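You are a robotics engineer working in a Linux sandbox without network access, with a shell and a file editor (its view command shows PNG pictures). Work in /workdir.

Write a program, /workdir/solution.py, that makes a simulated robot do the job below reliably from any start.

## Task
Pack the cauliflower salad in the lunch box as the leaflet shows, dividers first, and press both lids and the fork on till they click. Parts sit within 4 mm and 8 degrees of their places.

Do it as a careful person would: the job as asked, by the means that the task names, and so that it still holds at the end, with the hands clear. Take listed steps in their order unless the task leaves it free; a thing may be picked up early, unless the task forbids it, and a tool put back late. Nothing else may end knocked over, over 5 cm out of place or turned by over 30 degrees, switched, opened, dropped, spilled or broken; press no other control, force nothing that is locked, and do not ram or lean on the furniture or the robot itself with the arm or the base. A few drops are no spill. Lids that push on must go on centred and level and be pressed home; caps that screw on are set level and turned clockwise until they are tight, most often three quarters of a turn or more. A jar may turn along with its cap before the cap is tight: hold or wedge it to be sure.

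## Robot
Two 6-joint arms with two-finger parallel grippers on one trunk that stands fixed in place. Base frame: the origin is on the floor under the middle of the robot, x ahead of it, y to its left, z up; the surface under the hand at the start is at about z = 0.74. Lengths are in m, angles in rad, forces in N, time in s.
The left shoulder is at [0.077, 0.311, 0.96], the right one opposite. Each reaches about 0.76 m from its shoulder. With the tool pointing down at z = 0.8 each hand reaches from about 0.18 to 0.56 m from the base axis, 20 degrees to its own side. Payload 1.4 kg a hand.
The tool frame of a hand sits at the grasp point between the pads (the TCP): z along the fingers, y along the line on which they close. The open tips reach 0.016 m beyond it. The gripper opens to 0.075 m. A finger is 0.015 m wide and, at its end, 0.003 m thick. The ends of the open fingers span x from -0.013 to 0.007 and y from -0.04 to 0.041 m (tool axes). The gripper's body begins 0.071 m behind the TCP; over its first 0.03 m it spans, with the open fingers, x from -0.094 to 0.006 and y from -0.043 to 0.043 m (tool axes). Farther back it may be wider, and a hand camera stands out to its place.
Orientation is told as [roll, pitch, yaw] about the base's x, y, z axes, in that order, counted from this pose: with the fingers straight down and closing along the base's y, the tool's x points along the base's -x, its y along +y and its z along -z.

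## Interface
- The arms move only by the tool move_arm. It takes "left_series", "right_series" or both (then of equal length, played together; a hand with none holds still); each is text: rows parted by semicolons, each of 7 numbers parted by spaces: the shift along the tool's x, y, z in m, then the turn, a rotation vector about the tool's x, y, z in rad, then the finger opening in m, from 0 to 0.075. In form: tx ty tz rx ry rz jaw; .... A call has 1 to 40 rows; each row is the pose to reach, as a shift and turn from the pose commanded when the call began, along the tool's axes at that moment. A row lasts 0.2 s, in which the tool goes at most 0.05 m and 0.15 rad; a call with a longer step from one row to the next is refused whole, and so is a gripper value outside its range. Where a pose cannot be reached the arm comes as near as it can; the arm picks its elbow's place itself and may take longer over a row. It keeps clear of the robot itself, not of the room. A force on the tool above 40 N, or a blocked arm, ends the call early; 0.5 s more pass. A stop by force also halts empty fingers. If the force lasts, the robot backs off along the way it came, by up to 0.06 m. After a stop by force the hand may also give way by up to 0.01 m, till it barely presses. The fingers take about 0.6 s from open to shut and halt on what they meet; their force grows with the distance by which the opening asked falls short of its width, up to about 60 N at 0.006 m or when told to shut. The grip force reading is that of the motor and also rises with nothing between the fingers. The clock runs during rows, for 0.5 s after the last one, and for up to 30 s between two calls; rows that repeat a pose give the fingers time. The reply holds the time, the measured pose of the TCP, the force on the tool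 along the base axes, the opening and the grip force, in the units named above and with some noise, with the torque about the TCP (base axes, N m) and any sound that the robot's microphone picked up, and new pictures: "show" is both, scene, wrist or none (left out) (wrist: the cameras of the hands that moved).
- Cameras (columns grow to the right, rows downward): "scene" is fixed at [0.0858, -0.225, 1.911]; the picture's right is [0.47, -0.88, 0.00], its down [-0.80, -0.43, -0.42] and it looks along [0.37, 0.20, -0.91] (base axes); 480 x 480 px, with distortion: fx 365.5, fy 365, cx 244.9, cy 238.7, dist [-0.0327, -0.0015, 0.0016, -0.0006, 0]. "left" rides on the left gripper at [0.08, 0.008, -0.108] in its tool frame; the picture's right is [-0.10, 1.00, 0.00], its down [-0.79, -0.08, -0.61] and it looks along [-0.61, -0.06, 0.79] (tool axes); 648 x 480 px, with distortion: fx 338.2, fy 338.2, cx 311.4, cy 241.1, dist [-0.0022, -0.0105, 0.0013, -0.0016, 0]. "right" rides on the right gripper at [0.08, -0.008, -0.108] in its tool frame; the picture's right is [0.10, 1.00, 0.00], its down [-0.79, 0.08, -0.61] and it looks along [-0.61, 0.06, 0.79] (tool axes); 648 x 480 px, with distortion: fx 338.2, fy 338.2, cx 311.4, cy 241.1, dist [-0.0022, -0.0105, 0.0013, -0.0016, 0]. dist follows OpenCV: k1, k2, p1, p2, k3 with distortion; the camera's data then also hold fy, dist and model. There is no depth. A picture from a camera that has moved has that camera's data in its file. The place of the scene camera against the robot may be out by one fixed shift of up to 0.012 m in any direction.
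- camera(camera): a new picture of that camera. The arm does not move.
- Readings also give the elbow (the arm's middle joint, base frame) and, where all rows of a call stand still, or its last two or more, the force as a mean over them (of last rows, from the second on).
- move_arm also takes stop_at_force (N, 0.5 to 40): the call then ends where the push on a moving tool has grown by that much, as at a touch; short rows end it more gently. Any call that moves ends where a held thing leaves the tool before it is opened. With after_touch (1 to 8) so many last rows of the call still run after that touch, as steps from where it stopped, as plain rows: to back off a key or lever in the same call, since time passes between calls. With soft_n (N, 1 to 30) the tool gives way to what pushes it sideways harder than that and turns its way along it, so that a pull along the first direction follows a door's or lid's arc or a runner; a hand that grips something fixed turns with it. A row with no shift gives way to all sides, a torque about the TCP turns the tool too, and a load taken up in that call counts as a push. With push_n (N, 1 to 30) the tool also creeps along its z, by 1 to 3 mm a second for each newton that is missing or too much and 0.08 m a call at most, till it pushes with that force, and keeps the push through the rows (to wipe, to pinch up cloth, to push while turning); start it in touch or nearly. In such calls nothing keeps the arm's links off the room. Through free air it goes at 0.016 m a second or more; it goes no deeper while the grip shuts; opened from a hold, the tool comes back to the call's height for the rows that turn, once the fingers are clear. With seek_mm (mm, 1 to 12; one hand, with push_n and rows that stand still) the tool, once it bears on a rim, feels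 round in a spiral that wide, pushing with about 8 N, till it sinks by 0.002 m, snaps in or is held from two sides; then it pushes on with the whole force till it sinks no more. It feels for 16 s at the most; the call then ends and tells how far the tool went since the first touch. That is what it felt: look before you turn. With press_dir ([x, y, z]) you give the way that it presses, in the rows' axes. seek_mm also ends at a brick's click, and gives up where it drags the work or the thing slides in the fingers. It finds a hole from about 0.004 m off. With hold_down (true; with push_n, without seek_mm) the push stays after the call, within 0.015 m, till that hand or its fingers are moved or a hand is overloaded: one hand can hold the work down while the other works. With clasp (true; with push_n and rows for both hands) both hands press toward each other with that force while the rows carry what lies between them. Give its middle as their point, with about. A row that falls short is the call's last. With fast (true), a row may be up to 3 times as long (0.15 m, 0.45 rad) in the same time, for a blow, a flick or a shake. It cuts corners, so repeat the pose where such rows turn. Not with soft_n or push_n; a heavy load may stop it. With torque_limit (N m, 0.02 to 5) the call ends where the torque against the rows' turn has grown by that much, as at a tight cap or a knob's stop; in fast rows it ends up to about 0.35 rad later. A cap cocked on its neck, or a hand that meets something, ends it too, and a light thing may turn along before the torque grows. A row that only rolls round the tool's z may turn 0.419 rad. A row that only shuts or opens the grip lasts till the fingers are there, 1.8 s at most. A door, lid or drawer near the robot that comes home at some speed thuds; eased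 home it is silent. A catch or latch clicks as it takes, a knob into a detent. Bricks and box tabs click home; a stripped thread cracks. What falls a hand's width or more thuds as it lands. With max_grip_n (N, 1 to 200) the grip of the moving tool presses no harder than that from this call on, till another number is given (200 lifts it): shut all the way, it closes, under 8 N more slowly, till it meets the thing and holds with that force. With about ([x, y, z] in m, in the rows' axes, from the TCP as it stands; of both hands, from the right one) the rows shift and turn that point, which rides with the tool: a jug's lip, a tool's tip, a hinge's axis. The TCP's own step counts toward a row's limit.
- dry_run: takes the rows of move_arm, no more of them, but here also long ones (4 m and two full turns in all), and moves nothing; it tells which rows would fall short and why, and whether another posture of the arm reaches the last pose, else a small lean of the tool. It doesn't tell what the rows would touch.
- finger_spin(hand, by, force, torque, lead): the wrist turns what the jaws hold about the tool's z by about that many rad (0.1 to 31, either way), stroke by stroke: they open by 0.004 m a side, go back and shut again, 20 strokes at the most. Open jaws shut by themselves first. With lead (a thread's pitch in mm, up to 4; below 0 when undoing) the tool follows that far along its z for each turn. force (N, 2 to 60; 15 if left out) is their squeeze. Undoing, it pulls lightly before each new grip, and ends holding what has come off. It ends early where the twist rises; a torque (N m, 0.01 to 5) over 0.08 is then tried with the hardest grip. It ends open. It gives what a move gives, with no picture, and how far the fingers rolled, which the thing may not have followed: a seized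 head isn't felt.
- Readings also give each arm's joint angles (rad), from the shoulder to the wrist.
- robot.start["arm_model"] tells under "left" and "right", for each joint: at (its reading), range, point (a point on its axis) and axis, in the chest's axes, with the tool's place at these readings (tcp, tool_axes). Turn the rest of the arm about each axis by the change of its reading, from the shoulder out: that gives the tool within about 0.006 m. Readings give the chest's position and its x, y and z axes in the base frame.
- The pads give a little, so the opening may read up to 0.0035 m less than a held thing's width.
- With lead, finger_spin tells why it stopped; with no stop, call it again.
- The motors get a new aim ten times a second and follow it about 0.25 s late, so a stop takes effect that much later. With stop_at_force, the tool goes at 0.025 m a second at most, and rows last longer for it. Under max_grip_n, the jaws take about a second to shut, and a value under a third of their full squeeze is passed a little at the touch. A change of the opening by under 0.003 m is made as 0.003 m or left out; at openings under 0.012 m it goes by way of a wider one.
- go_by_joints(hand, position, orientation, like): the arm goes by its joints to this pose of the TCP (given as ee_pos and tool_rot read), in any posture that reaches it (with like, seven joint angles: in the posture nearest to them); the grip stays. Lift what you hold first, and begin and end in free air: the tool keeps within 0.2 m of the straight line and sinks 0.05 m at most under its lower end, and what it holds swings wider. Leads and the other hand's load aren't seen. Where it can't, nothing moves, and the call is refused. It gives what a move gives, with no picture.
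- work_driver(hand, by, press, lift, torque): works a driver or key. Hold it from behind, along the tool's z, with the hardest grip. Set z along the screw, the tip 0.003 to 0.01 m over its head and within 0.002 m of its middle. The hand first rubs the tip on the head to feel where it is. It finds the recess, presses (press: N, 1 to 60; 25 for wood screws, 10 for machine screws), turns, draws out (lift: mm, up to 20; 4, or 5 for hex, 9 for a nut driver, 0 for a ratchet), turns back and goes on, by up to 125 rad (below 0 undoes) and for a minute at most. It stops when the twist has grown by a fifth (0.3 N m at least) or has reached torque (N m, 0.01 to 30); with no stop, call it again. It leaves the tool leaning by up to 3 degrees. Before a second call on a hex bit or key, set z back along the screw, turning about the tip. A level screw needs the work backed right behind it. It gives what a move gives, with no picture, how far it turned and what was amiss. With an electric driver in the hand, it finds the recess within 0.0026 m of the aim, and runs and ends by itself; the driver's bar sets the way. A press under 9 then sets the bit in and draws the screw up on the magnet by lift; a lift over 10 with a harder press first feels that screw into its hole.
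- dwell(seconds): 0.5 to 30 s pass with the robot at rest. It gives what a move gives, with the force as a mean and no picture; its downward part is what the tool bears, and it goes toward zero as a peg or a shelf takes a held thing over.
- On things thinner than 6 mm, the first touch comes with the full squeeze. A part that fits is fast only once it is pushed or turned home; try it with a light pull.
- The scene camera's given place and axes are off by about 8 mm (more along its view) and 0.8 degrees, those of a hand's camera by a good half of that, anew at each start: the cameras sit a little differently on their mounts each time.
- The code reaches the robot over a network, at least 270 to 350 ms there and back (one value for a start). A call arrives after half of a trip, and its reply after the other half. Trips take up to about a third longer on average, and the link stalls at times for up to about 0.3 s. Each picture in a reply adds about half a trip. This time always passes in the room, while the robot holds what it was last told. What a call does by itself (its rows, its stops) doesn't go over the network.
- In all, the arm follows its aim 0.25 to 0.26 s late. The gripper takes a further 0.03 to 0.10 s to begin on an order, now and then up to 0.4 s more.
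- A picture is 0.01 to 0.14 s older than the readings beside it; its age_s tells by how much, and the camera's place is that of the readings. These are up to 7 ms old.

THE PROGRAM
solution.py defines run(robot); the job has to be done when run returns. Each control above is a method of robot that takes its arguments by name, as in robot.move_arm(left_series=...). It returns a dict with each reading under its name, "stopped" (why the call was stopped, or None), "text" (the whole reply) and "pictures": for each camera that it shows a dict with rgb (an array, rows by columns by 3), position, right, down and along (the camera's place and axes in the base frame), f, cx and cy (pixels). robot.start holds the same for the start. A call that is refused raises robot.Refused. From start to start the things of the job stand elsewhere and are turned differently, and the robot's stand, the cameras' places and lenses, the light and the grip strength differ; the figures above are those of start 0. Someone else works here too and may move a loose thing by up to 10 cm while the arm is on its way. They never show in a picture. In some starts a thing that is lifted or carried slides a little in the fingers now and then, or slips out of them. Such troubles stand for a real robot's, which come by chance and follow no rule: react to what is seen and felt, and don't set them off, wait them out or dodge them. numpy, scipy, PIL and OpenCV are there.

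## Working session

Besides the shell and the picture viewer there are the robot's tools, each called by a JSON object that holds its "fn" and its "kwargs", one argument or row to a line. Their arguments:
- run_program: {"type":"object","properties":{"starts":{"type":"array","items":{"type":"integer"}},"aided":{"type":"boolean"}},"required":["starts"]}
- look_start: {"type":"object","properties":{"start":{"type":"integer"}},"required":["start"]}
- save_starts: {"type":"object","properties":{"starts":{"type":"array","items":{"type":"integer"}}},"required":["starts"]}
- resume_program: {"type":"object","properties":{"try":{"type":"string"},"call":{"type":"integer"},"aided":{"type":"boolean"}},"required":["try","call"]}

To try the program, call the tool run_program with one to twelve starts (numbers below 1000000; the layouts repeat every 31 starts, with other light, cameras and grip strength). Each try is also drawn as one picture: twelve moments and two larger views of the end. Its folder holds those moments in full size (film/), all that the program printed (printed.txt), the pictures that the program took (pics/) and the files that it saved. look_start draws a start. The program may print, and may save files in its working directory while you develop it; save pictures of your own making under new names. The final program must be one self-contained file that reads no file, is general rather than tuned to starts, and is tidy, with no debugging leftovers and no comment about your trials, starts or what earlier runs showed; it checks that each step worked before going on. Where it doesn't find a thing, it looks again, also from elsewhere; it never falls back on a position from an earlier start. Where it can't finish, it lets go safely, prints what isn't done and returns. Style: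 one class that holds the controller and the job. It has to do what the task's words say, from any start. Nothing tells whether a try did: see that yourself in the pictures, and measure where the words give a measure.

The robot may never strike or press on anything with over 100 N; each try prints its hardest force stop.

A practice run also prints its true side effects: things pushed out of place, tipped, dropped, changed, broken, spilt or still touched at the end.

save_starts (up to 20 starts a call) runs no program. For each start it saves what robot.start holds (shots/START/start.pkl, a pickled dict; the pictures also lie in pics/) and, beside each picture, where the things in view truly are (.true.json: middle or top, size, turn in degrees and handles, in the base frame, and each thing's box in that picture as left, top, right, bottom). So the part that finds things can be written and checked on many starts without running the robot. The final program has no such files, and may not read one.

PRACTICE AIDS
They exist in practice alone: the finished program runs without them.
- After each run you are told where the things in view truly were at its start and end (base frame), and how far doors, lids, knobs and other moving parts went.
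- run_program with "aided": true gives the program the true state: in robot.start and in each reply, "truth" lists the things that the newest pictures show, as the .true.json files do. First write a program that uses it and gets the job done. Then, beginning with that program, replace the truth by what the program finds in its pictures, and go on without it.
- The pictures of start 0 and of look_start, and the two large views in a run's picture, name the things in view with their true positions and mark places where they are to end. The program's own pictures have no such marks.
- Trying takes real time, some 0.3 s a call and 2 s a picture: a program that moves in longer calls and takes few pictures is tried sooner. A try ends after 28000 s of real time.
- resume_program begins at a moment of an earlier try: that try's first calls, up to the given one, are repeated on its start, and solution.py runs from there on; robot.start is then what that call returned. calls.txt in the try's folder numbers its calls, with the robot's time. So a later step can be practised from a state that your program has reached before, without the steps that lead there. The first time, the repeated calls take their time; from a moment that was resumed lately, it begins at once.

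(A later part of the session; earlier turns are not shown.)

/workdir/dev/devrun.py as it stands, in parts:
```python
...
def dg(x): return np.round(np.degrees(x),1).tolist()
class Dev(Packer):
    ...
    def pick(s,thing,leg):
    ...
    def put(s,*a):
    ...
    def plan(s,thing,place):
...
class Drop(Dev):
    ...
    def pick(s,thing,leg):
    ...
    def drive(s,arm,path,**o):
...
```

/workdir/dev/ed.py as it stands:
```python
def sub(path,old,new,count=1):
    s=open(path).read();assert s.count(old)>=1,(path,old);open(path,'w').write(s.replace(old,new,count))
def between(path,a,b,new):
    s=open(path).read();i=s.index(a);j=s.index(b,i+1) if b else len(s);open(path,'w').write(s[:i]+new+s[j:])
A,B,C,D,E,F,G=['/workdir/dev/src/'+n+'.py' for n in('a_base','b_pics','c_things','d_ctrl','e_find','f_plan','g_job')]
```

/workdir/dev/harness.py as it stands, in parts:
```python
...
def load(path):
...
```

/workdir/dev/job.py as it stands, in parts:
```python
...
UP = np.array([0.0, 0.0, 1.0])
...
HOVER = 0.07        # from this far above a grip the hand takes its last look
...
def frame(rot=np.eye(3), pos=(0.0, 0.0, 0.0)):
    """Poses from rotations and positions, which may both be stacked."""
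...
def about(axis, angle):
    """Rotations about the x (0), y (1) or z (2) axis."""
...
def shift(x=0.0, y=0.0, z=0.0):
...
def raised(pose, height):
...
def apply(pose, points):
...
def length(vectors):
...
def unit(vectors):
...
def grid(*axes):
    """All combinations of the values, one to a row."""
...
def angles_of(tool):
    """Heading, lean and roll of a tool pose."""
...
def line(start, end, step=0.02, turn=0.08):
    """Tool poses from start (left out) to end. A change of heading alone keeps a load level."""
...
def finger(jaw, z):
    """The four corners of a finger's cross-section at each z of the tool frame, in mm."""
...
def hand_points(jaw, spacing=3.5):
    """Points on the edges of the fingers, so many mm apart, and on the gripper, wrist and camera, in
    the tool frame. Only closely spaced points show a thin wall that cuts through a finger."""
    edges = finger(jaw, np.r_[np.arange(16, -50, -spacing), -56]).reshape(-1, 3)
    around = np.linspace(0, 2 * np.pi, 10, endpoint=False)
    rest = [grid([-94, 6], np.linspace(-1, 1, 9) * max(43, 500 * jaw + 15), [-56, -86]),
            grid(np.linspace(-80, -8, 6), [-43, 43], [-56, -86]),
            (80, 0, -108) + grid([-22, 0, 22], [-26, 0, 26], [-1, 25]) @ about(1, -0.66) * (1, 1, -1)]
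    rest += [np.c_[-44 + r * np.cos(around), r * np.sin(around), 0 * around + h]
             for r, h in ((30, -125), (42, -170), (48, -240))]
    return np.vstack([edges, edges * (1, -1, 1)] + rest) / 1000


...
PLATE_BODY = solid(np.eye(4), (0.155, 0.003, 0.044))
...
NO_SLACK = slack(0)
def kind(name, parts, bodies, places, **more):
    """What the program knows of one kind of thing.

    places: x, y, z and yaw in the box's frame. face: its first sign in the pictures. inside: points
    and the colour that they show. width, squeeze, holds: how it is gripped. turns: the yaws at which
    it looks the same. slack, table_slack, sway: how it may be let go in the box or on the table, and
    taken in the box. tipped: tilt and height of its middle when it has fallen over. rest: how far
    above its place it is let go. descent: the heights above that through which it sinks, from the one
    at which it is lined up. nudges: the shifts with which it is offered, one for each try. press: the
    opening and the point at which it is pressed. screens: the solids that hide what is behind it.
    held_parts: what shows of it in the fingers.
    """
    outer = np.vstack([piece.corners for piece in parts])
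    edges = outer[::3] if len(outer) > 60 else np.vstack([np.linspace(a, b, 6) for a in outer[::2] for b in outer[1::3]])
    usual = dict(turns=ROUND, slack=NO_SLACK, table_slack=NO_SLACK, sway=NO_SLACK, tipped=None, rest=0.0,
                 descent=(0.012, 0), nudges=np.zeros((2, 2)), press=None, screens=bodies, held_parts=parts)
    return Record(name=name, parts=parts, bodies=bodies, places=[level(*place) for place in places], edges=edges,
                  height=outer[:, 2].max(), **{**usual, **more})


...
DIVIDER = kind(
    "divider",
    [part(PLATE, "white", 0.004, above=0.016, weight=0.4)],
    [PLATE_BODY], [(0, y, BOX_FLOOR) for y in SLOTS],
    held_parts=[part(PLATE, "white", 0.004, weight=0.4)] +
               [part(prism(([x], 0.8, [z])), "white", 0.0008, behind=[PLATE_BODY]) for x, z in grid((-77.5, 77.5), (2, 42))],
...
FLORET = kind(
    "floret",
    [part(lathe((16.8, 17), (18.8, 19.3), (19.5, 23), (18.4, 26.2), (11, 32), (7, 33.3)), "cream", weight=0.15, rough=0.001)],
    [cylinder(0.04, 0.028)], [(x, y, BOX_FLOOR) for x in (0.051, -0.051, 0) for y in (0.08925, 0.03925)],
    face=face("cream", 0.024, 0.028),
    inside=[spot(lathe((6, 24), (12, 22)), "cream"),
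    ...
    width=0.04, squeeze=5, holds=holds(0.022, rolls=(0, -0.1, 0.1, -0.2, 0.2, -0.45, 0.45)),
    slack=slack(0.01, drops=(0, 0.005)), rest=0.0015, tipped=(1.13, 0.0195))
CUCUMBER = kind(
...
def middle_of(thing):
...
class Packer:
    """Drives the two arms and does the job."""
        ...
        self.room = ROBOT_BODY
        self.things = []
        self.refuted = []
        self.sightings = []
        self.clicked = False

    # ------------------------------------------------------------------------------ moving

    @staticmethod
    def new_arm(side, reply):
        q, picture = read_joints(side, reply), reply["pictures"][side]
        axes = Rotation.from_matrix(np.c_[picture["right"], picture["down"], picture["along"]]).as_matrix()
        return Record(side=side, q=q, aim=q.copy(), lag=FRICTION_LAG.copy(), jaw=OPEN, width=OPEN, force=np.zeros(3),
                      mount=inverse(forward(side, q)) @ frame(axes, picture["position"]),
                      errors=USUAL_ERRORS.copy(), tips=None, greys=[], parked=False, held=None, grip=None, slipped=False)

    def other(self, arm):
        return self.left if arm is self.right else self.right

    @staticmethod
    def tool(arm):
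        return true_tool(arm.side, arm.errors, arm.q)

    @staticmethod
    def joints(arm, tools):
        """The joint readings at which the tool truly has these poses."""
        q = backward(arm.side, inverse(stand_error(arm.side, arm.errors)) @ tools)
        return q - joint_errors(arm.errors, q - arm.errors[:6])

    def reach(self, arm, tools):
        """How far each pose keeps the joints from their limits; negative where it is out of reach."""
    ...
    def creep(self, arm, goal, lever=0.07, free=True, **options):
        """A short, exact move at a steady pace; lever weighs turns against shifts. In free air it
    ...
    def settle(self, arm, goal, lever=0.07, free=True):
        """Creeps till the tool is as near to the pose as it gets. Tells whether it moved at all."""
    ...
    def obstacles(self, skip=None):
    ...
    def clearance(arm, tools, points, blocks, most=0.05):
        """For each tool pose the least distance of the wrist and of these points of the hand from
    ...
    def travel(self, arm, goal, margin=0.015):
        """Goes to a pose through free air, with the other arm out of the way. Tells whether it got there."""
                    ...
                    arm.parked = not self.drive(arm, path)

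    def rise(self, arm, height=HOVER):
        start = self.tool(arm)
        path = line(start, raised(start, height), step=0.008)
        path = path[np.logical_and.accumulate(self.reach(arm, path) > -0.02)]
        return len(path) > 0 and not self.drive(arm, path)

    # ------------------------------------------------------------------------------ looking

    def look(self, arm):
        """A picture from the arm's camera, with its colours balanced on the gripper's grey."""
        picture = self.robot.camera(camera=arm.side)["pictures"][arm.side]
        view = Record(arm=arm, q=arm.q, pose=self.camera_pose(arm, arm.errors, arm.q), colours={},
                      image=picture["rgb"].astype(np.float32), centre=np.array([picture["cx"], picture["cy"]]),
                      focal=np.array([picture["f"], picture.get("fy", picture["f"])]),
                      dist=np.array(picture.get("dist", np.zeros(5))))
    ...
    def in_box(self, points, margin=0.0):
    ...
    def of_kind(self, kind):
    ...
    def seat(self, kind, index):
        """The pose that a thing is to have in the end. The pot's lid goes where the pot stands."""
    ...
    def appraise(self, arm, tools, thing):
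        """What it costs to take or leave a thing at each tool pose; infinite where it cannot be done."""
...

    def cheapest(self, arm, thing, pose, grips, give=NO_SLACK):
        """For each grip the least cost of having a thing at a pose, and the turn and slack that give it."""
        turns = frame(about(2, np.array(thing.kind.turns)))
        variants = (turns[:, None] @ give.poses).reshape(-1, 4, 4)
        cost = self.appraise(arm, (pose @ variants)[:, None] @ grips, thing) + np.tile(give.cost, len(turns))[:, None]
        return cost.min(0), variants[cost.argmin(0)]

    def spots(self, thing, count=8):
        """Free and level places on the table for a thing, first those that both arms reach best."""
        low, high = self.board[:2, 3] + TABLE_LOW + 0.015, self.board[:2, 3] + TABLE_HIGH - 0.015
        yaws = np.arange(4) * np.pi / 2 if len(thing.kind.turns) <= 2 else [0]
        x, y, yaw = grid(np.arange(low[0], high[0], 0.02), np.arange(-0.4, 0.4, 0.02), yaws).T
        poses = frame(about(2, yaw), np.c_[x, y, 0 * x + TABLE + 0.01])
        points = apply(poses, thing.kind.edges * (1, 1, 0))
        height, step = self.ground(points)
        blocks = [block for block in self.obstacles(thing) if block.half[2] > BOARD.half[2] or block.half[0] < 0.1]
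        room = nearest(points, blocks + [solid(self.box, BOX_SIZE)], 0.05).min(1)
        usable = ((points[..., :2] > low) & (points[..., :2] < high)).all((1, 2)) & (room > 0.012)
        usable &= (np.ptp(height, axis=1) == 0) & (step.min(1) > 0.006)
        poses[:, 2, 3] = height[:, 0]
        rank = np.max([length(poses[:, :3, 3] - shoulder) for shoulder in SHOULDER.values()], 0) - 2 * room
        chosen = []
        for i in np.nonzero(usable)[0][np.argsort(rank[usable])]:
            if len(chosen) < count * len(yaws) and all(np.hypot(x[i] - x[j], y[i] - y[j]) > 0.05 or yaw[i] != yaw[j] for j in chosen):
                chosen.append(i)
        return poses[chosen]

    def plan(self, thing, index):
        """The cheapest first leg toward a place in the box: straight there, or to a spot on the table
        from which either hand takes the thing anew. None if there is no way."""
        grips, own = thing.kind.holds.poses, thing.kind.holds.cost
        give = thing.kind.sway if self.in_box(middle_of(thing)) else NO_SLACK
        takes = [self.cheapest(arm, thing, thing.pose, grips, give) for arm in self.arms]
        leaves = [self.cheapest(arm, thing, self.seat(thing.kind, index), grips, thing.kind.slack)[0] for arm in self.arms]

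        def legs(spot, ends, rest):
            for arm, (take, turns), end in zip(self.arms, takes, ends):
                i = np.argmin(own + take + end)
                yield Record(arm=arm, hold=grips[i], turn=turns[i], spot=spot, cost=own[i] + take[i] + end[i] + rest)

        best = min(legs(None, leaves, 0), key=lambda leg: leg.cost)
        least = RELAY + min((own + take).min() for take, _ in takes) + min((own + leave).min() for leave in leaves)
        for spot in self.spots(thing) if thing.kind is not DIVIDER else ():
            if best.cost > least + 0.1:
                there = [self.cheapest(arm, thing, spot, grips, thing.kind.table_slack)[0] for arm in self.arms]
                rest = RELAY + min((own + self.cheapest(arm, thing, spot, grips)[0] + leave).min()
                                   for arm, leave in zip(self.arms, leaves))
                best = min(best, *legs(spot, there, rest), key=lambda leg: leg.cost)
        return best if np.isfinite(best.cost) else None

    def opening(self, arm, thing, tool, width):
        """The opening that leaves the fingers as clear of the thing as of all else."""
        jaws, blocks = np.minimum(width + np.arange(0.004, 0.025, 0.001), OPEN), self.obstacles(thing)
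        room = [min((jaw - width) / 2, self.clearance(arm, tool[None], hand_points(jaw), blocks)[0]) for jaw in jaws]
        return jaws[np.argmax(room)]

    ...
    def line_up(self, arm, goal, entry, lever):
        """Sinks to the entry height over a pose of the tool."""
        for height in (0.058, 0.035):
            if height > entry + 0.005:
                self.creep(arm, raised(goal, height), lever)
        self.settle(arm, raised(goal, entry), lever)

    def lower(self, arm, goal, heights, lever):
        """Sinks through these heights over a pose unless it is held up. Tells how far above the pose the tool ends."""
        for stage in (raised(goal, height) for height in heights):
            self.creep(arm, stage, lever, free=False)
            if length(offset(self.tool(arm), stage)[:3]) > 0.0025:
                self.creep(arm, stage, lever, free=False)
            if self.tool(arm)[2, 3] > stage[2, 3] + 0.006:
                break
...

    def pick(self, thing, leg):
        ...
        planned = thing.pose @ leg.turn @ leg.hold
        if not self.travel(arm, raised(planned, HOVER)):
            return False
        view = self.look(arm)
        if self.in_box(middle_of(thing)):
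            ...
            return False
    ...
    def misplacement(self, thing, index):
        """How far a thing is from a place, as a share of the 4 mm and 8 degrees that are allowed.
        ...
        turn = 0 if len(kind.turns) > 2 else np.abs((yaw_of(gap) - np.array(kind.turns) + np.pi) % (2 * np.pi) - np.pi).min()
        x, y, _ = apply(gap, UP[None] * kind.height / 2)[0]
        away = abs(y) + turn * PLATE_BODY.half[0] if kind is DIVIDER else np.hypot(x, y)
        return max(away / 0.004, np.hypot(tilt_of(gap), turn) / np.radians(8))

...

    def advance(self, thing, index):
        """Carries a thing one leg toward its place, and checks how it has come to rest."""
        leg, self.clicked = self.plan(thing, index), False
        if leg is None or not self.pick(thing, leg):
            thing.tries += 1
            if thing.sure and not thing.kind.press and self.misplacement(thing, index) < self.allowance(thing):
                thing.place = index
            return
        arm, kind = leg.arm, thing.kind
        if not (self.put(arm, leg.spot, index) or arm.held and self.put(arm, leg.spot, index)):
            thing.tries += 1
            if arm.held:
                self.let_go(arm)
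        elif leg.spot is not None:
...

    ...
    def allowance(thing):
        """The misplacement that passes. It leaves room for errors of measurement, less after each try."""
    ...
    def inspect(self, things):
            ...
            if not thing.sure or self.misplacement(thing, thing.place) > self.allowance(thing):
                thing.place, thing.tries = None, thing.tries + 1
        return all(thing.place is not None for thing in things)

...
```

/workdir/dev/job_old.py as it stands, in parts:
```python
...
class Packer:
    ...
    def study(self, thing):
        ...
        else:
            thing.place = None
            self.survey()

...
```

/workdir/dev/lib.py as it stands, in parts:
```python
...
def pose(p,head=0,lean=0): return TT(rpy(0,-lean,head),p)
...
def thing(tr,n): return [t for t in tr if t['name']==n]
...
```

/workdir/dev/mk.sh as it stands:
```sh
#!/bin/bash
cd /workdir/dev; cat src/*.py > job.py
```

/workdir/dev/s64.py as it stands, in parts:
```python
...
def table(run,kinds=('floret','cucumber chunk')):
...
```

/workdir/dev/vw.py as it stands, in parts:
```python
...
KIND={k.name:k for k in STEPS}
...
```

View /workdir/dev/a.png

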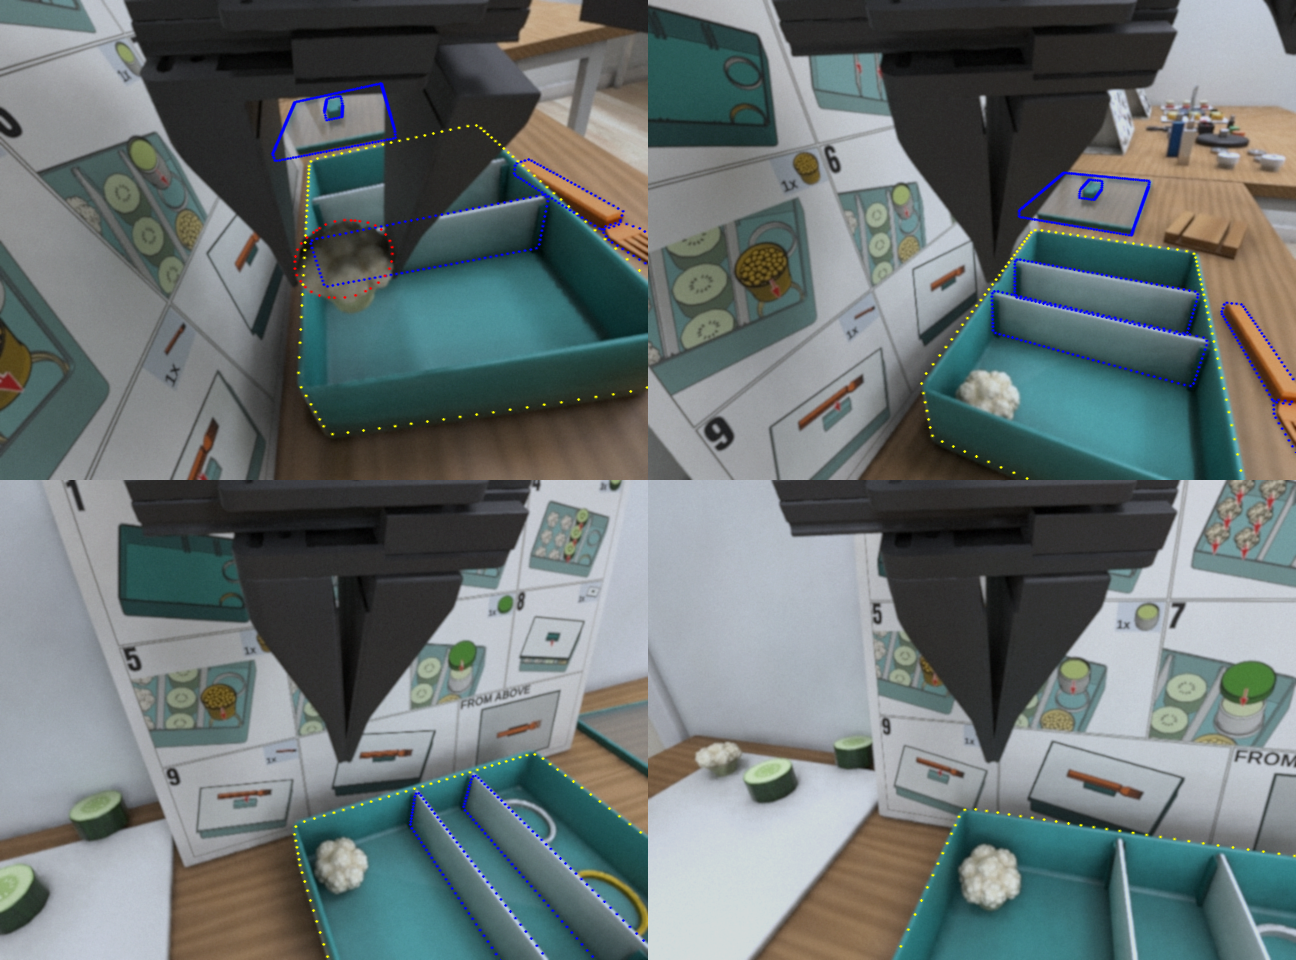

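```bash
cd /workdir/dev; cat > e_.py <<'E'
from ed import *
between(D,"    def rise(self","    # ------------------------------------------------------------------------------ looking",'''    @staticmethod
    def above(arm, tool, height):
        """Poses at these heights over a pose of the tool. Empty fingers first slide in their own plane,
        past what is between them."""
        across = tool[:3, 1]
        slant = np.zeros(3) if arm.held else across * (1, 1, 0) * across[2] / (across[2] ** 2 - 1)
        return frame(pos=np.multiply.outer(height, UP) + np.multiply.outer(np.minimum(height, 0.025), slant)) @ tool

    def rise(self, arm, height=HOVER):
        start = self.tool(arm)
        path = self.above(arm, start, line(start, raised(start, height), step=0.008)[:, 2, 3] - start[2, 3])
        path = path[np.logical_and.accumulate(self.reach(arm, path) > -0.02)]
        return len(path) > 0 and not self.drive(arm, path)

''')
sub(F,"self.creep(arm, raised(goal, height), lever)\n        self.settle(arm, raised(goal, entry), lever)","self.creep(arm, self.above(arm, goal, height), lever)\n        self.settle(arm, self.above(arm, goal, entry), lever)")
sub(F,"for stage in (raised(goal, height) for height in heights):","for stage in self.above(arm, goal, heights):")
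sub(F,"        if not self.travel(arm, raised(planned, HOVER)):\n            return False\n        view","        if not self.travel(arm, self.above(arm, planned, HOVER)):\n            return False\n        view")
sub(F,'''        room = [min((jaw - width) / 2, self.clearance(arm, tool[None], hand_points(jaw), blocks)[0]) for jaw in jaws]
        return jaws[np.argmax(room)]''','''        free = np.minimum.accumulate([self.clearance(arm, tool[None], hand_points(jaw), blocks)[0] for jaw in jaws])
        return jaws[np.argmax(np.minimum((jaws - width) / 2, free))]''')
between(F,"    def cheapest(self","    def spots(self",'''    def cheapest(self, arm, thing, pose, grips, give=NO_SLACK, shove=NO_SLACK):
        """For each grip the least cost of having a thing at a pose, and the shove, turn and slack that give it."""
        turns = frame(about(2, np.array(thing.kind.turns)))
        variants = (shove.poses[:, None, None] @ turns[:, None] @ give.poses).reshape(-1, 4, 4)
        extra = (shove.cost[:, None] + np.tile(give.cost, len(turns))).reshape(-1, 1)
        cost = self.appraise(arm, (pose @ variants)[:, None] @ grips, thing) + extra
        return cost.min(0), variants[cost.argmin(0)]

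    def leeway(self, thing, index):
        """How the fingers may tip a thing that is hemmed in by the box, and shove it toward its place."""
        if not self.in_box(middle_of(thing)):
            return NO_SLACK, NO_SLACK
        way = unit((self.seat(thing.kind, index)[:3, 3] - middle_of(thing)) * (1, 1, 0)) @ thing.pose[:3, :3]
        shoves = np.array(thing.kind.shoves)
        return thing.kind.sway, Record(poses=frame(pos=np.outer(shoves, way)), cost=500 * shoves)

''')
sub(F,'''        give = thing.kind.sway if self.in_box(middle_of(thing)) else NO_SLACK
        takes = [self.cheapest(arm, thing, thing.pose, grips, give) for arm in self.arms]''','''        takes = [self.cheapest(arm, thing, thing.pose, grips, *self.leeway(thing, index)) for arm in self.arms]''')
sub(C,"sway=NO_SLACK, tipped=None, rest=0.0,","sway=NO_SLACK, shoves=(0.0,), tipped=None, rest=0.0,")
sub(C,"rest=0.0015, tipped=(1.13, 0.0195))","shoves=(0, 0.002, 0.004, 0.006), rest=0.0015, tipped=(1.13, 0.0195))")
sub(C,'''    it looks the same. slack, table_slack, sway: how it may be let go in the box or on the table, and
    taken in the box. tipped''','''    it looks the same. slack, table_slack: how it may be let go in the box or on the table. sway, shoves:
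    how the fingers may move it as they take it in the box. tipped''')
sub(G,'''        x, y, _ = apply(gap, UP[None] * kind.height / 2)[0]
        away = abs(y) + turn * PLATE_BODY.half[0] if kind is DIVIDER else np.hypot(x, y)
        return max(away / 0.004, np.hypot''','''        x, y, z = apply(gap, UP[None] * kind.height / 2)[0]
        away = abs(y) + turn * PLATE_BODY.half[0] if kind is DIVIDER else np.hypot(x, y)
        return max(away / 0.004, (z - kind.height / 2) / 0.005, np.hypot''')
between(G,"    def advance(self","        if not (self.put(",'''    def advance(self, thing, index):
        """Carries a thing one leg toward its place, and checks how it has come to rest."""
        kind, boxed = thing.kind, self.in_box(middle_of(thing))
        if not kind.press and self.misplacement(thing, index) < self.allowance(thing):
            thing.place, thing.fast = index, kind is DIVIDER
            return
        leg, self.clicked = self.plan(thing, index), False
        picked = leg is not None and self.pick(thing, leg)
        thing.tries += bool(boxed or not picked)
        if not picked:
            return
        arm = leg.arm
''')
sub(G,"thing.place, thing.tries = None, thing.tries + 1","thing.place = None")
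E
python e_.py; ./mk.sh; cd ..; cat > dev/s77.py <<'E'
"""plans for a floret displaced in the corner"""
from vw import *
S=pickle.load(open('/workdir/runs/%s/ck%s.pkl'%tuple(sys.argv[1:3]),'rb'));p=Packer.__new__(Packer);p.__dict__.update(S)
for t in p.things: t.kind=KIND[t.kind.name]
print(p.box[:2,3],[t.place for t in p.of_kind(FLORET)])
for idx in range(6):
  ts=[t for t in p.of_kind(FLORET) if t.place==idx]
  if not ts: continue
  t=ts[0];keep=t.pose;sx,sy=np.sign(FLORET.places[idx][0,3]) or 1,1 if FLORET.places[idx][1,3]>.05 else -1;o=[]
  for d in ((3,0),(0,3),(-3,-3),(3,3),(5,4),(7.5,6)):
    t.pose=p.seat(FLORET,idx)@shift(sx*d[0]/1e3,sy*d[1]/1e3);t.place=None;t0=time.time();leg=p.plan(t,idx)
    if leg is None: o.append('%s NONE'%(d,));continue
    T=t.pose@leg.turn@leg.hold;cl=p.clearance(leg.arm,T[None],hand_points(.044,.5),p.obstacles(t))[0]
    o.append('%s %s%s c%.1f sh%.0f f%.1f j%.0f %s'%(d,leg.arm.side[0],'>'*(leg.spot is not None),leg.cost,length(leg.turn[:3,3])*1e3,cl*1e3,p.opening(leg.arm,t,T,.04)*1e3,np.round(dg(angles_of(T))[1:]).astype(int).tolist()))
  print(idx,' | '.join(o),'t%.0f'%(time.time()-t0));t.pose=keep;t.place=idx
E
OMP_NUM_THREADS=1 python dev/s77.py 025_start34 371;ls runs/025_start33/ck*;  OMP_NUM_THREADS=1 python dev/s77.py 025_start33 535
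```

```text
[ 0.437  -0.1047] [0, 2, 4, 3, 5, 1]
0 (3, 0) l c5.8 sh0 f-0.3 j44 [15, 11] | (0, 3) l c4.8 sh0 f0.9 j44 [15, 11] | (-3, -3) r c4.5 sh0 f2.0 j44 [23, -11] | (3, 3) r c6.1 sh0 f-0.1 j44 [23, -11] | (5, 4) l c6.9 sh2 f-0.3 j44 [15, 11] | (7.5, 6) l> c7.9 sh0 f-0.8 j44 [22, 0] t2
1 (3, 0) r c5.8 sh0 f-0.3 j44 [15, -11] | (0, 3) r c4.8 sh0 f0.9 j44 [0, -11] | (-3, -3) l c4.1 sh0 f2.6 j45 [22, 11] | (3, 3) r c6.0 sh0 f-0.4 j44 [8, -11] | (5, 4) r c6.8 sh2 f-0.3 j44 [15, -11] | (7.5, 6) r c6.2 sh0 f-0.7 j44 [0, -11] t1
2 (3, 0) l c5.8 sh0 f-0.3 j44 [15, -12] | (0, 3) l c4.8 sh0 f0.9 j44 [15, -12] | (-3, -3) r c5.4 sh0 f0.8 j44 [23, 12] | (3, 3) r c6.1 sh0 f-0.1 j44 [22, 12] | (5, 4) r c6.3 sh0 f-0.2 j44 [-8, 0] | (7.5, 6) r c6.8 sh0 f-0.8 j44 [-8, 0] t1
3 (3, 0) r c5.8 sh0 f-0.3 j44 [15, 12] | (0, 3) r c4.8 sh0 f0.9 j44 [0, 12] | (-3, -3) l c4.2 sh0 f2.6 j45 [22, -12] | (3, 3) r c6.0 sh0 f-0.4 j44 [8, 12] | (5, 4) r c6.0 sh0 f-0.0 j44 [-7, 0] | (7.5, 6) r c6.2 sh0 f-0.7 j44 [0, 12] t1
4 (3, 0) l c0.8 sh0 f3.4 j45 [15, 0] | (0, 3) l c0.2 sh0 f5.5 j48 [15, 0] | (-3, -3) r c0.9 sh0 f3.9 j46 [23, 0] | (3, 3) l c1.2 sh0 f2.6 j45 [15, 0] | (5, 4) l c2.4 sh2 f2.2 j44 [15, 0] | (7.5, 6) l c3.2 sh0 f-0.1 j44 [15, 0] t1
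5 (3, 0) l c1.7 sh0 f2.9 j45 [22, 0] | (0, 3) r c1.1 sh0 f4.1 j46 [15, 0] | (-3, -3) l c2.6 sh2 f3.0 j45 [22, 0] | (3, 3) r c1.7 sh0 f2.7 j45 [15, 0] | (5, 4) r c2.9 sh2 f2.4 j44 [15, 0] | (7.5, 6) r c3.8 sh0 f0.1 j44 [0, 0] t1
runs/025_start33/ck100.pkl
runs/025_start33/ck1172.pkl
runs/025_start33/ck132.pkl
runs/025_start33/ck139.pkl
runs/025_start33/ck168.pkl
runs/025_start33/ck272.pkl
runs/025_start33/ck301.pkl
runs/025_start33/ck329.pkl
runs/025_start33/ck359.pkl
runs/025_start33/ck384.pkl
runs/025_start33/ck411.pkl
runs/025_start33/ck453.pkl
runs/025_start33/ck472.pkl
runs/025_start33/ck491.pkl
runs/025_start33/ck535.pkl
runs/025_start33/ck559.pkl
runs/025_start33/ck596.pkl
runs/025_start33/ck625.pkl
runs/025_start33/ck667.pkl
runs/025_start33/ck690.pkl
runs/025_start33/ck713.pkl
runs/025_start33/ck73.pkl
runs/025_start33/ck746.pkl
runs/025_start33/ck789.pkl
runs/025_start33/ck796.pkl
runs/025_start33/ck803.pkl
runs/025_start33/ck904.pkl
runs/025_start33/ck998.pkl
[0.523  0.0139] [0, 4, 1, 3, 5, 2]
0 (3, 0) l c8.4 sh4 f0.7 j44 [30, 12] | (0, 3) l c7.5 sh0 f-0.7 j44 [22, 12] | (-3, -3) l c7.7 sh2 f0.3 j44 [30, 12] | (3, 3) l c9.2 sh2 f-0.9 j44 [0, 26] | (5, 4) l c10.2 sh4 f-0.9 j44 [0, 26] | (7.5, 6) l c10.5 sh0 f-0.6 j44 [37, 12] t0
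1 (3, 0) l c7.3 sh0 f-0.6 j44 [30, 12] | (0, 3) l c6.5 sh0 f0.5 j44 [22, 12] | (-3, -3) l c4.5 sh0 f3.0 j45 [22, 12] | (3, 3) l c8.4 sh6 f1.7 j44 [22, 12] | (5, 4) l c9.8 sh6 f0.1 j44 [22, 12] | (7.5, 6) l c10.0 sh4 f-0.8 j44 [0, -26] t0
2 (3, 0) l c6.3 sh0 f-0.3 j44 [15, -11] | (0, 3) l c5.5 sh0 f0.7 j44 [22, -11] | (-3, -3) l c5.7 sh2 f1.9 j44 [22, -11] | (3, 3) l c7.0 sh0 f-0.4 j44 [8, 12] | (5, 4) l> c7.6 sh0 f-0.0 j44 [0, 0] | (7.5, 6) l c7.6 sh0 f-0.4 j44 [7, -6] t1
3 (3, 0) l c6.0 sh0 f0.2 j44 [8, -11] | (0, 3) l c6.1 sh0 f0.8 j44 [-7, 11] | (-3, -3) l c5.6 sh0 f1.4 j44 [30, -11] | (3, 3) l c6.4 sh0 f-0.1 j44 [22, -11] | (5, 4) l c7.0 sh0 f-0.9 j44 [8, -11] | (7.5, 6) l c7.1 sh0 f-1.0 j44 [0, -11] t1
4 (3, 0) l c2.1 sh0 f1.9 j44 [22, 0] | (0, 3) l c0.9 sh0 f4.2 j46 [15, 0] | (-3, -3) l c2.3 sh2 f3.4 j46 [22, 0] | (3, 3) l c2.4 sh2 f3.1 j45 [15, 0] | (5, 4) l c3.5 sh4 f2.8 j45 [15, 0] | (7.5, 6) l c3.6 sh0 f-0.1 j44 [15, 0] t1
5 (3, 0) l c2.6 sh0 f1.9 j44 [30, 0] | (0, 3) l c1.8 sh0 f3.3 j45 [30, 0] | (-3, -3) l c2.5 sh0 f1.9 j44 [22, 0] | (3, 3) l c3.1 sh2 f2.7 j45 [30, 0] | (5, 4) l c4.1 sh0 f-0.2 j44 [22, 0] | (7.5, 6) l c4.2 sh0 f-0.2 j44 [30, 0] t0
```

```bash
cd /workdir; sed -i "s|    o.append('%s %s%s c%.1f|    B=inverse(p.box)@T;ln=nearest(apply(T,grid([.001],np.arange(-.022,.022,.0005),[.015])),p.obstacles(t),.01).min();o.append('LINE%.1f h%.0f'%(ln*1e3,dg(angles_of(B))[0]))\n    o.append('%s %s%s c%.1f|; s|((3,0),(0,3),(-3,-3),(3,3),(5,4),(7.5,6))|((3,3),(5,4),(7.5,6))|" dev/s77.py;  OMP_NUM_THREADS=1 python dev/s77.py 025_start34 371; OMP_NUM_THREADS=1 python dev/s77.py 025_start33 535
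```

```text
[ 0.437  -0.1047] [0, 2, 4, 3, 5, 1]
0 LINE1.5 h105 | (3, 3) r c6.1 sh0 f-0.1 j44 [23, -11] | LINE2.3 h-75 | (5, 4) l c6.9 sh2 f-0.3 j44 [15, 11] | LINE-1.3 h0 | (7.5, 6) l> c7.9 sh0 f-0.8 j44 [22, 0] t2
1 LINE1.3 h105 | (3, 3) r c6.0 sh0 f-0.4 j44 [8, -11] | LINE1.8 h75 | (5, 4) r c6.8 sh2 f-0.3 j44 [15, -11] | LINE-1.5 h75 | (7.5, 6) r c6.2 sh0 f-0.7 j44 [0, -11] t1
2 LINE2.0 h75 | (3, 3) r c6.1 sh0 f-0.1 j44 [22, 12] | LINE0.2 h0 | (5, 4) r c6.3 sh0 f-0.2 j44 [-8, 0] | LINE-1.3 h0 | (7.5, 6) r c6.8 sh0 f-0.8 j44 [-8, 0] t1
3 LINE1.7 h75 | (3, 3) r c6.0 sh0 f-0.4 j44 [8, 12] | LINE0.5 h90 | (5, 4) r c6.0 sh0 f-0.0 j44 [-7, 0] | LINE-1.5 h105 | (7.5, 6) r c6.2 sh0 f-0.7 j44 [0, 12] t1
4 LINE7.3 h-90 | (3, 3) l c1.2 sh0 f2.6 j45 [15, 0] | LINE6.8 h-90 | (5, 4) l c2.4 sh2 f2.2 j44 [15, 0] | LINE-1.2 h-15 | (7.5, 6) l c3.2 sh0 f-0.1 j44 [15, 0] t1
5 LINE5.7 h90 | (3, 3) r c1.7 sh0 f2.7 j45 [15, 0] | LINE5.2 h90 | (5, 4) r c2.9 sh2 f2.4 j44 [15, 0] | LINE0.4 h150 | (7.5, 6) r c3.8 sh0 f0.1 j44 [0, 0] t1
[0.523  0.0139] [0, 4, 1, 3, 5, 2]
0 LINE3.0 h-90 | (3, 3) l c9.2 sh2 f-0.9 j44 [0, 26] | LINE2.7 h-90 | (5, 4) l c10.2 sh4 f-0.9 j44 [0, 26] | LINE0.1 h-30 | (7.5, 6) l c10.5 sh0 f-0.6 j44 [37, 12] t0
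1 LINE5.8 h-90 | (3, 3) l c8.4 sh6 f1.7 j44 [22, 12] | LINE4.2 h-90 | (5, 4) l c9.8 sh6 f0.1 j44 [22, 12] | LINE1.2 h75 | (7.5, 6) l c10.0 sh4 f-0.8 j44 [0, -26] t0
2 LINE0.3 h0 | (3, 3) l c7.0 sh0 f-0.4 j44 [8, 12] | LINE-0.0 h-90 | (5, 4) l> c7.6 sh0 f-0.0 j44 [0, 0] | LINE-1.4 h-105 | (7.5, 6) l c7.6 sh0 f-0.4 j44 [7, -6] t1
3 LINE1.5 h-75 | (3, 3) l c6.4 sh0 f-0.1 j44 [22, -11] | LINE-0.7 h0 | (5, 4) l c7.0 sh0 f-0.9 j44 [8, -11] | LINE1.2 h60 | (7.5, 6) l c7.1 sh0 f-1.0 j44 [0, -11] t1
4 LINE6.7 h-90 | (3, 3) l c2.4 sh2 f3.1 j45 [15, 0] | LINE6.4 h-90 | (5, 4) l c3.5 sh4 f2.8 j45 [15, 0] | LINE-1.2 h-15 | (7.5, 6) l c3.6 sh0 f-0.1 j44 [15, 0] t1
5 LINE6.9 h-90 | (3, 3) l c3.1 sh2 f2.7 j45 [30, 0] | LINE0.2 h-0 | (5, 4) l c4.1 sh0 f-0.2 j44 [22, 0] | LINE-1.3 h-15 | (7.5, 6) l c4.2 sh0 f-0.2 j44 [30, 0] t0
```

```bash
cd /workdir/dev; cat > e_.py <<'E'
from ed import *
sub(A,'''    """Points on the edges of the fingers, so many mm apart, and on the gripper, wrist and camera, in
    the tool frame. Only closely spaced points show a thin wall that cuts through a finger."""''','''    """Points along the fingers and between their pads, so many mm apart, and on the gripper, wrist and
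    camera, in the tool frame. Only closely spaced points show a thin wall that cuts through the hand."""''')
sub(A,"    rest = [grid([-94, 6], np.linspace","    rest = [grid([0], np.arange(-500 * jaw, 500 * jaw, spacing), [8]),\n            grid([-94, 6], np.linspace")
E
python e_.py; ./mk.sh; cd ..; OMP_NUM_THREADS=1 python dev/s77.py 025_start34 371; OMP_NUM_THREADS=1 python dev/s77.py 025_start33 535; cp /tmp/new.txt /tmp/old.txt; OMP_NUM_THREADS=1 timeout 550 python dev/s38.py 0 1 2 10 > /tmp/new.txt 2>&1;  diff /tmp/old.txt /tmp/new.txt | grep '^>' | cut -c1-230
```

```text
[ 0.437  -0.1047] [0, 2, 4, 3, 5, 1]
0 LINE1.5 h105 | (3, 3) r c6.1 sh0 f-0.1 j44 [23, -11] | LINE2.3 h-75 | (5, 4) l c6.9 sh2 f-0.3 j44 [15, 11] | LINE1.5 h-60 | (7.5, 6) r c8.0 sh0 f-1.0 j44 [7, 26] t1
1 LINE1.3 h105 | (3, 3) r c6.0 sh0 f-0.4 j44 [8, -11] | LINE1.8 h75 | (5, 4) r c6.8 sh2 f-0.3 j44 [15, -11] | LINE-1.5 h75 | (7.5, 6) r c6.5 sh0 f-0.9 j44 [0, -11] t1
2 LINE2.0 h75 | (3, 3) r c6.1 sh0 f-0.1 j44 [22, 12] | LINE0.2 h0 | (5, 4) r c6.3 sh0 f-0.2 j44 [-8, 0] | LINE-1.2 h15 | (7.5, 6) r c7.0 sh0 f-0.4 j44 [-8, 12] t1
3 LINE1.7 h75 | (3, 3) r c6.0 sh0 f-0.4 j44 [8, 12] | LINE0.5 h90 | (5, 4) r c6.0 sh0 f-0.0 j44 [-7, 0] | LINE-1.5 h105 | (7.5, 6) r c6.2 sh0 f-0.7 j44 [0, 12] t1
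4 LINE7.3 h-90 | (3, 3) l c1.2 sh0 f2.6 j45 [15, 0] | LINE6.8 h-90 | (5, 4) l c2.4 sh2 f2.2 j44 [15, 0] | LINE0.0 h-30 | (7.5, 6) l c3.3 sh0 f-0.1 j44 [15, 6] t1
5 LINE5.7 h90 | (3, 3) r c1.7 sh0 f2.7 j45 [15, 0] | LINE5.2 h90 | (5, 4) r c2.9 sh2 f2.4 j44 [15, 0] | LINE0.4 h150 | (7.5, 6) r c3.8 sh0 f0.1 j44 [0, 0] t1
[0.523  0.0139] [0, 4, 1, 3, 5, 2]
0 LINE3.0 h-90 | (3, 3) l c9.2 sh2 f-0.9 j44 [0, 26] | LINE2.7 h-90 | (5, 4) l c10.2 sh4 f-0.9 j44 [0, 26] | LINE0.1 h-30 | (7.5, 6) l c10.5 sh0 f-0.6 j44 [37, 12] t0
1 LINE5.8 h-90 | (3, 3) l c8.4 sh6 f1.7 j44 [22, 12] | LINE4.2 h-90 | (5, 4) l c9.8 sh6 f0.1 j44 [22, 12] | LINE1.2 h75 | (7.5, 6) l c10.0 sh4 f-0.8 j44 [0, -26] t0
2 LINE0.3 h0 | (3, 3) l c7.0 sh0 f-0.4 j44 [8, 12] | LINE-0.0 h-90 | (5, 4) l> c7.6 sh0 f-0.0 j44 [0, 0] | LINE-1.3 h15 | (7.5, 6) l> c8.0 sh0 f-0.4 j44 [15, 6] t2
3 LINE1.5 h-75 | (3, 3) l c6.4 sh0 f-0.1 j44 [22, -11] | LINE-0.7 h0 | (5, 4) l c7.0 sh0 f-0.9 j44 [8, -11] | LINE1.2 h60 | (7.5, 6) l c7.1 sh0 f-1.0 j44 [0, -11] t1
4 LINE6.7 h-90 | (3, 3) l c2.4 sh2 f3.1 j45 [15, 0] | LINE6.4 h-90 | (5, 4) l c3.5 sh4 f2.8 j45 [15, 0] | LINE0.0 h-30 | (7.5, 6) l c3.8 sh0 f-0.1 j44 [15, 6] t1
5 LINE6.9 h-90 | (3, 3) l c3.1 sh2 f2.7 j45 [30, 0] | LINE0.2 h-0 | (5, 4) l c4.1 sh0 f-0.2 j44 [22, 0] | LINE-1.1 h-15 | (7.5, 6) l c4.5 sh0 f-0.6 j44 [22, 0] t1
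>     dressing  l> r0.5(c4.5 l-0 r0 d0)
>     t 16
>     dressing  l> r1.3(c4.9 l-15 r0 d0)
>     t 7
>     dressing  l> r2.0(c3.9 l22 r0 d0)
>     dressing  l> r0.9(c4.5 l-0 r0 d0)
>     t 7
```

```bash
cd /workdir/dev; cat > e_.py <<'E'
from ed import *
sub(A,"    rest = [grid([0], np.arange(-500 * jaw, 500 * jaw, spacing), [8]),\n","    rest = [grid([0], np.arange(-500 * jaw, 500 * jaw, spacing), [8]),\n            grid(np.arange(-5, 7, spacing), [-500 * jaw - 1.5, 500 * jaw + 1.5], [16]),\n")
E
python e_.py; ./mk.sh; cd ..; OMP_NUM_THREADS=1 python dev/s77.py 025_start34 371; OMP_NUM_THREADS=1 python dev/s77.py 025_start33 535
```

```text
[ 0.437  -0.1047] [0, 2, 4, 3, 5, 1]
0 LINE2.8 h-75 | (3, 3) l c6.4 sh0 f-0.9 j44 [15, 11] | LINE3.0 h120 | (5, 4) r c7.9 sh2 f-0.9 j44 [23, -12] | LINE-1.4 h15 | (7.5, 6) l> c8.3 sh0 f-0.8 j44 [30, 0] t2
1 LINE2.4 h75 | (3, 3) r c6.3 sh0 f-0.8 j44 [8, -11] | LINE-0.7 h0 | (5, 4) r c6.9 sh0 f-0.9 j44 [22, -11] | LINE-1.5 h75 | (7.5, 6) r c6.5 sh0 f-0.9 j44 [0, -11] t1
2 LINE2.3 h-105 | (3, 3) l c6.7 sh0 f-0.9 j44 [15, -12] | LINE-0.3 h0 | (5, 4) r c7.8 sh0 f-0.9 j44 [-8, 6] | LINE-1.4 h-105 | (7.5, 6) l c7.7 sh0 f-1.0 j44 [7, -12] t1
3 LINE2.9 h105 | (3, 3) r c6.3 sh0 f-0.8 j44 [8, 12] | LINE-0.7 h0 | (5, 4) l c6.9 sh0 f-0.9 j44 [22, -11] | LINE-1.5 h105 | (7.5, 6) r c6.3 sh0 f-0.8 j44 [0, 12] t1
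4 LINE7.3 h-90 | (3, 3) l c1.2 sh0 f2.6 j45 [15, 0] | LINE6.8 h-90 | (5, 4) l c2.4 sh2 f2.2 j44 [15, 0] | LINE7.4 h-90 | (7.5, 6) l c4.0 sh6 f3.0 j45 [15, 0] t1
5 LINE5.7 h90 | (3, 3) r c1.7 sh0 f2.7 j45 [15, 0] | LINE5.2 h90 | (5, 4) r c2.9 sh2 f2.4 j44 [15, 0] | LINE5.8 h90 | (7.5, 6) r c4.6 sh6 f2.9 j45 [15, 0] t1
[0.523  0.0139] [0, 4, 1, 3, 5, 2]
0 LINE3.0 h-90 | (3, 3) l c9.2 sh2 f-0.9 j44 [0, 26] | LINE2.7 h-90 | (5, 4) l c10.2 sh4 f-0.9 j44 [0, 26] | LINE1.4 h0 | (7.5, 6) l> c14.3 sh6 f-0.9 j44 [37, 6] t2
1 LINE5.8 h-90 | (3, 3) l c8.4 sh6 f1.7 j44 [22, 12] | LINE4.2 h-90 | (5, 4) l c9.8 sh6 f0.1 j44 [22, 12] | LINE2.7 h-75 | (7.5, 6) l c10.5 sh6 f-0.8 j44 [30, 12] t0
2 LINE3.9 h-90 | (3, 3) l c7.7 sh4 f0.5 j44 [22, -11] | LINE-0.6 h-90 | (5, 4) l c7.9 sh0 f-0.8 j44 [15, -6] | LINE-0.9 h-90 | (7.5, 6) l> c9.4 sh2 f-0.9 j44 [0, 0] t2
3 LINE3.7 h60 | (3, 3) l c7.1 sh0 f-0.8 j44 [-7, 0] | LINE-0.7 h0 | (5, 4) l c7.0 sh0 f-0.9 j44 [8, -11] | LINE-0.4 h90 | (7.5, 6) l c9.1 sh2 f-0.9 j44 [-7, 0] t1
4 LINE6.7 h-90 | (3, 3) l c2.4 sh2 f3.1 j45 [15, 0] | LINE6.4 h-90 | (5, 4) l c3.5 sh4 f2.8 j45 [15, 0] | LINE-1.5 h15 | (7.5, 6) l c4.6 sh0 f-0.8 j44 [22, 6] t1
5 LINE6.9 h-90 | (3, 3) l c3.1 sh2 f2.7 j45 [30, 0] | LINE6.6 h-90 | (5, 4) l c4.3 sh4 f2.4 j44 [30, 0] | LINE5.8 h-90 | (7.5, 6) l c6.0 sh6 f1.3 j44 [30, 0] t0
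```

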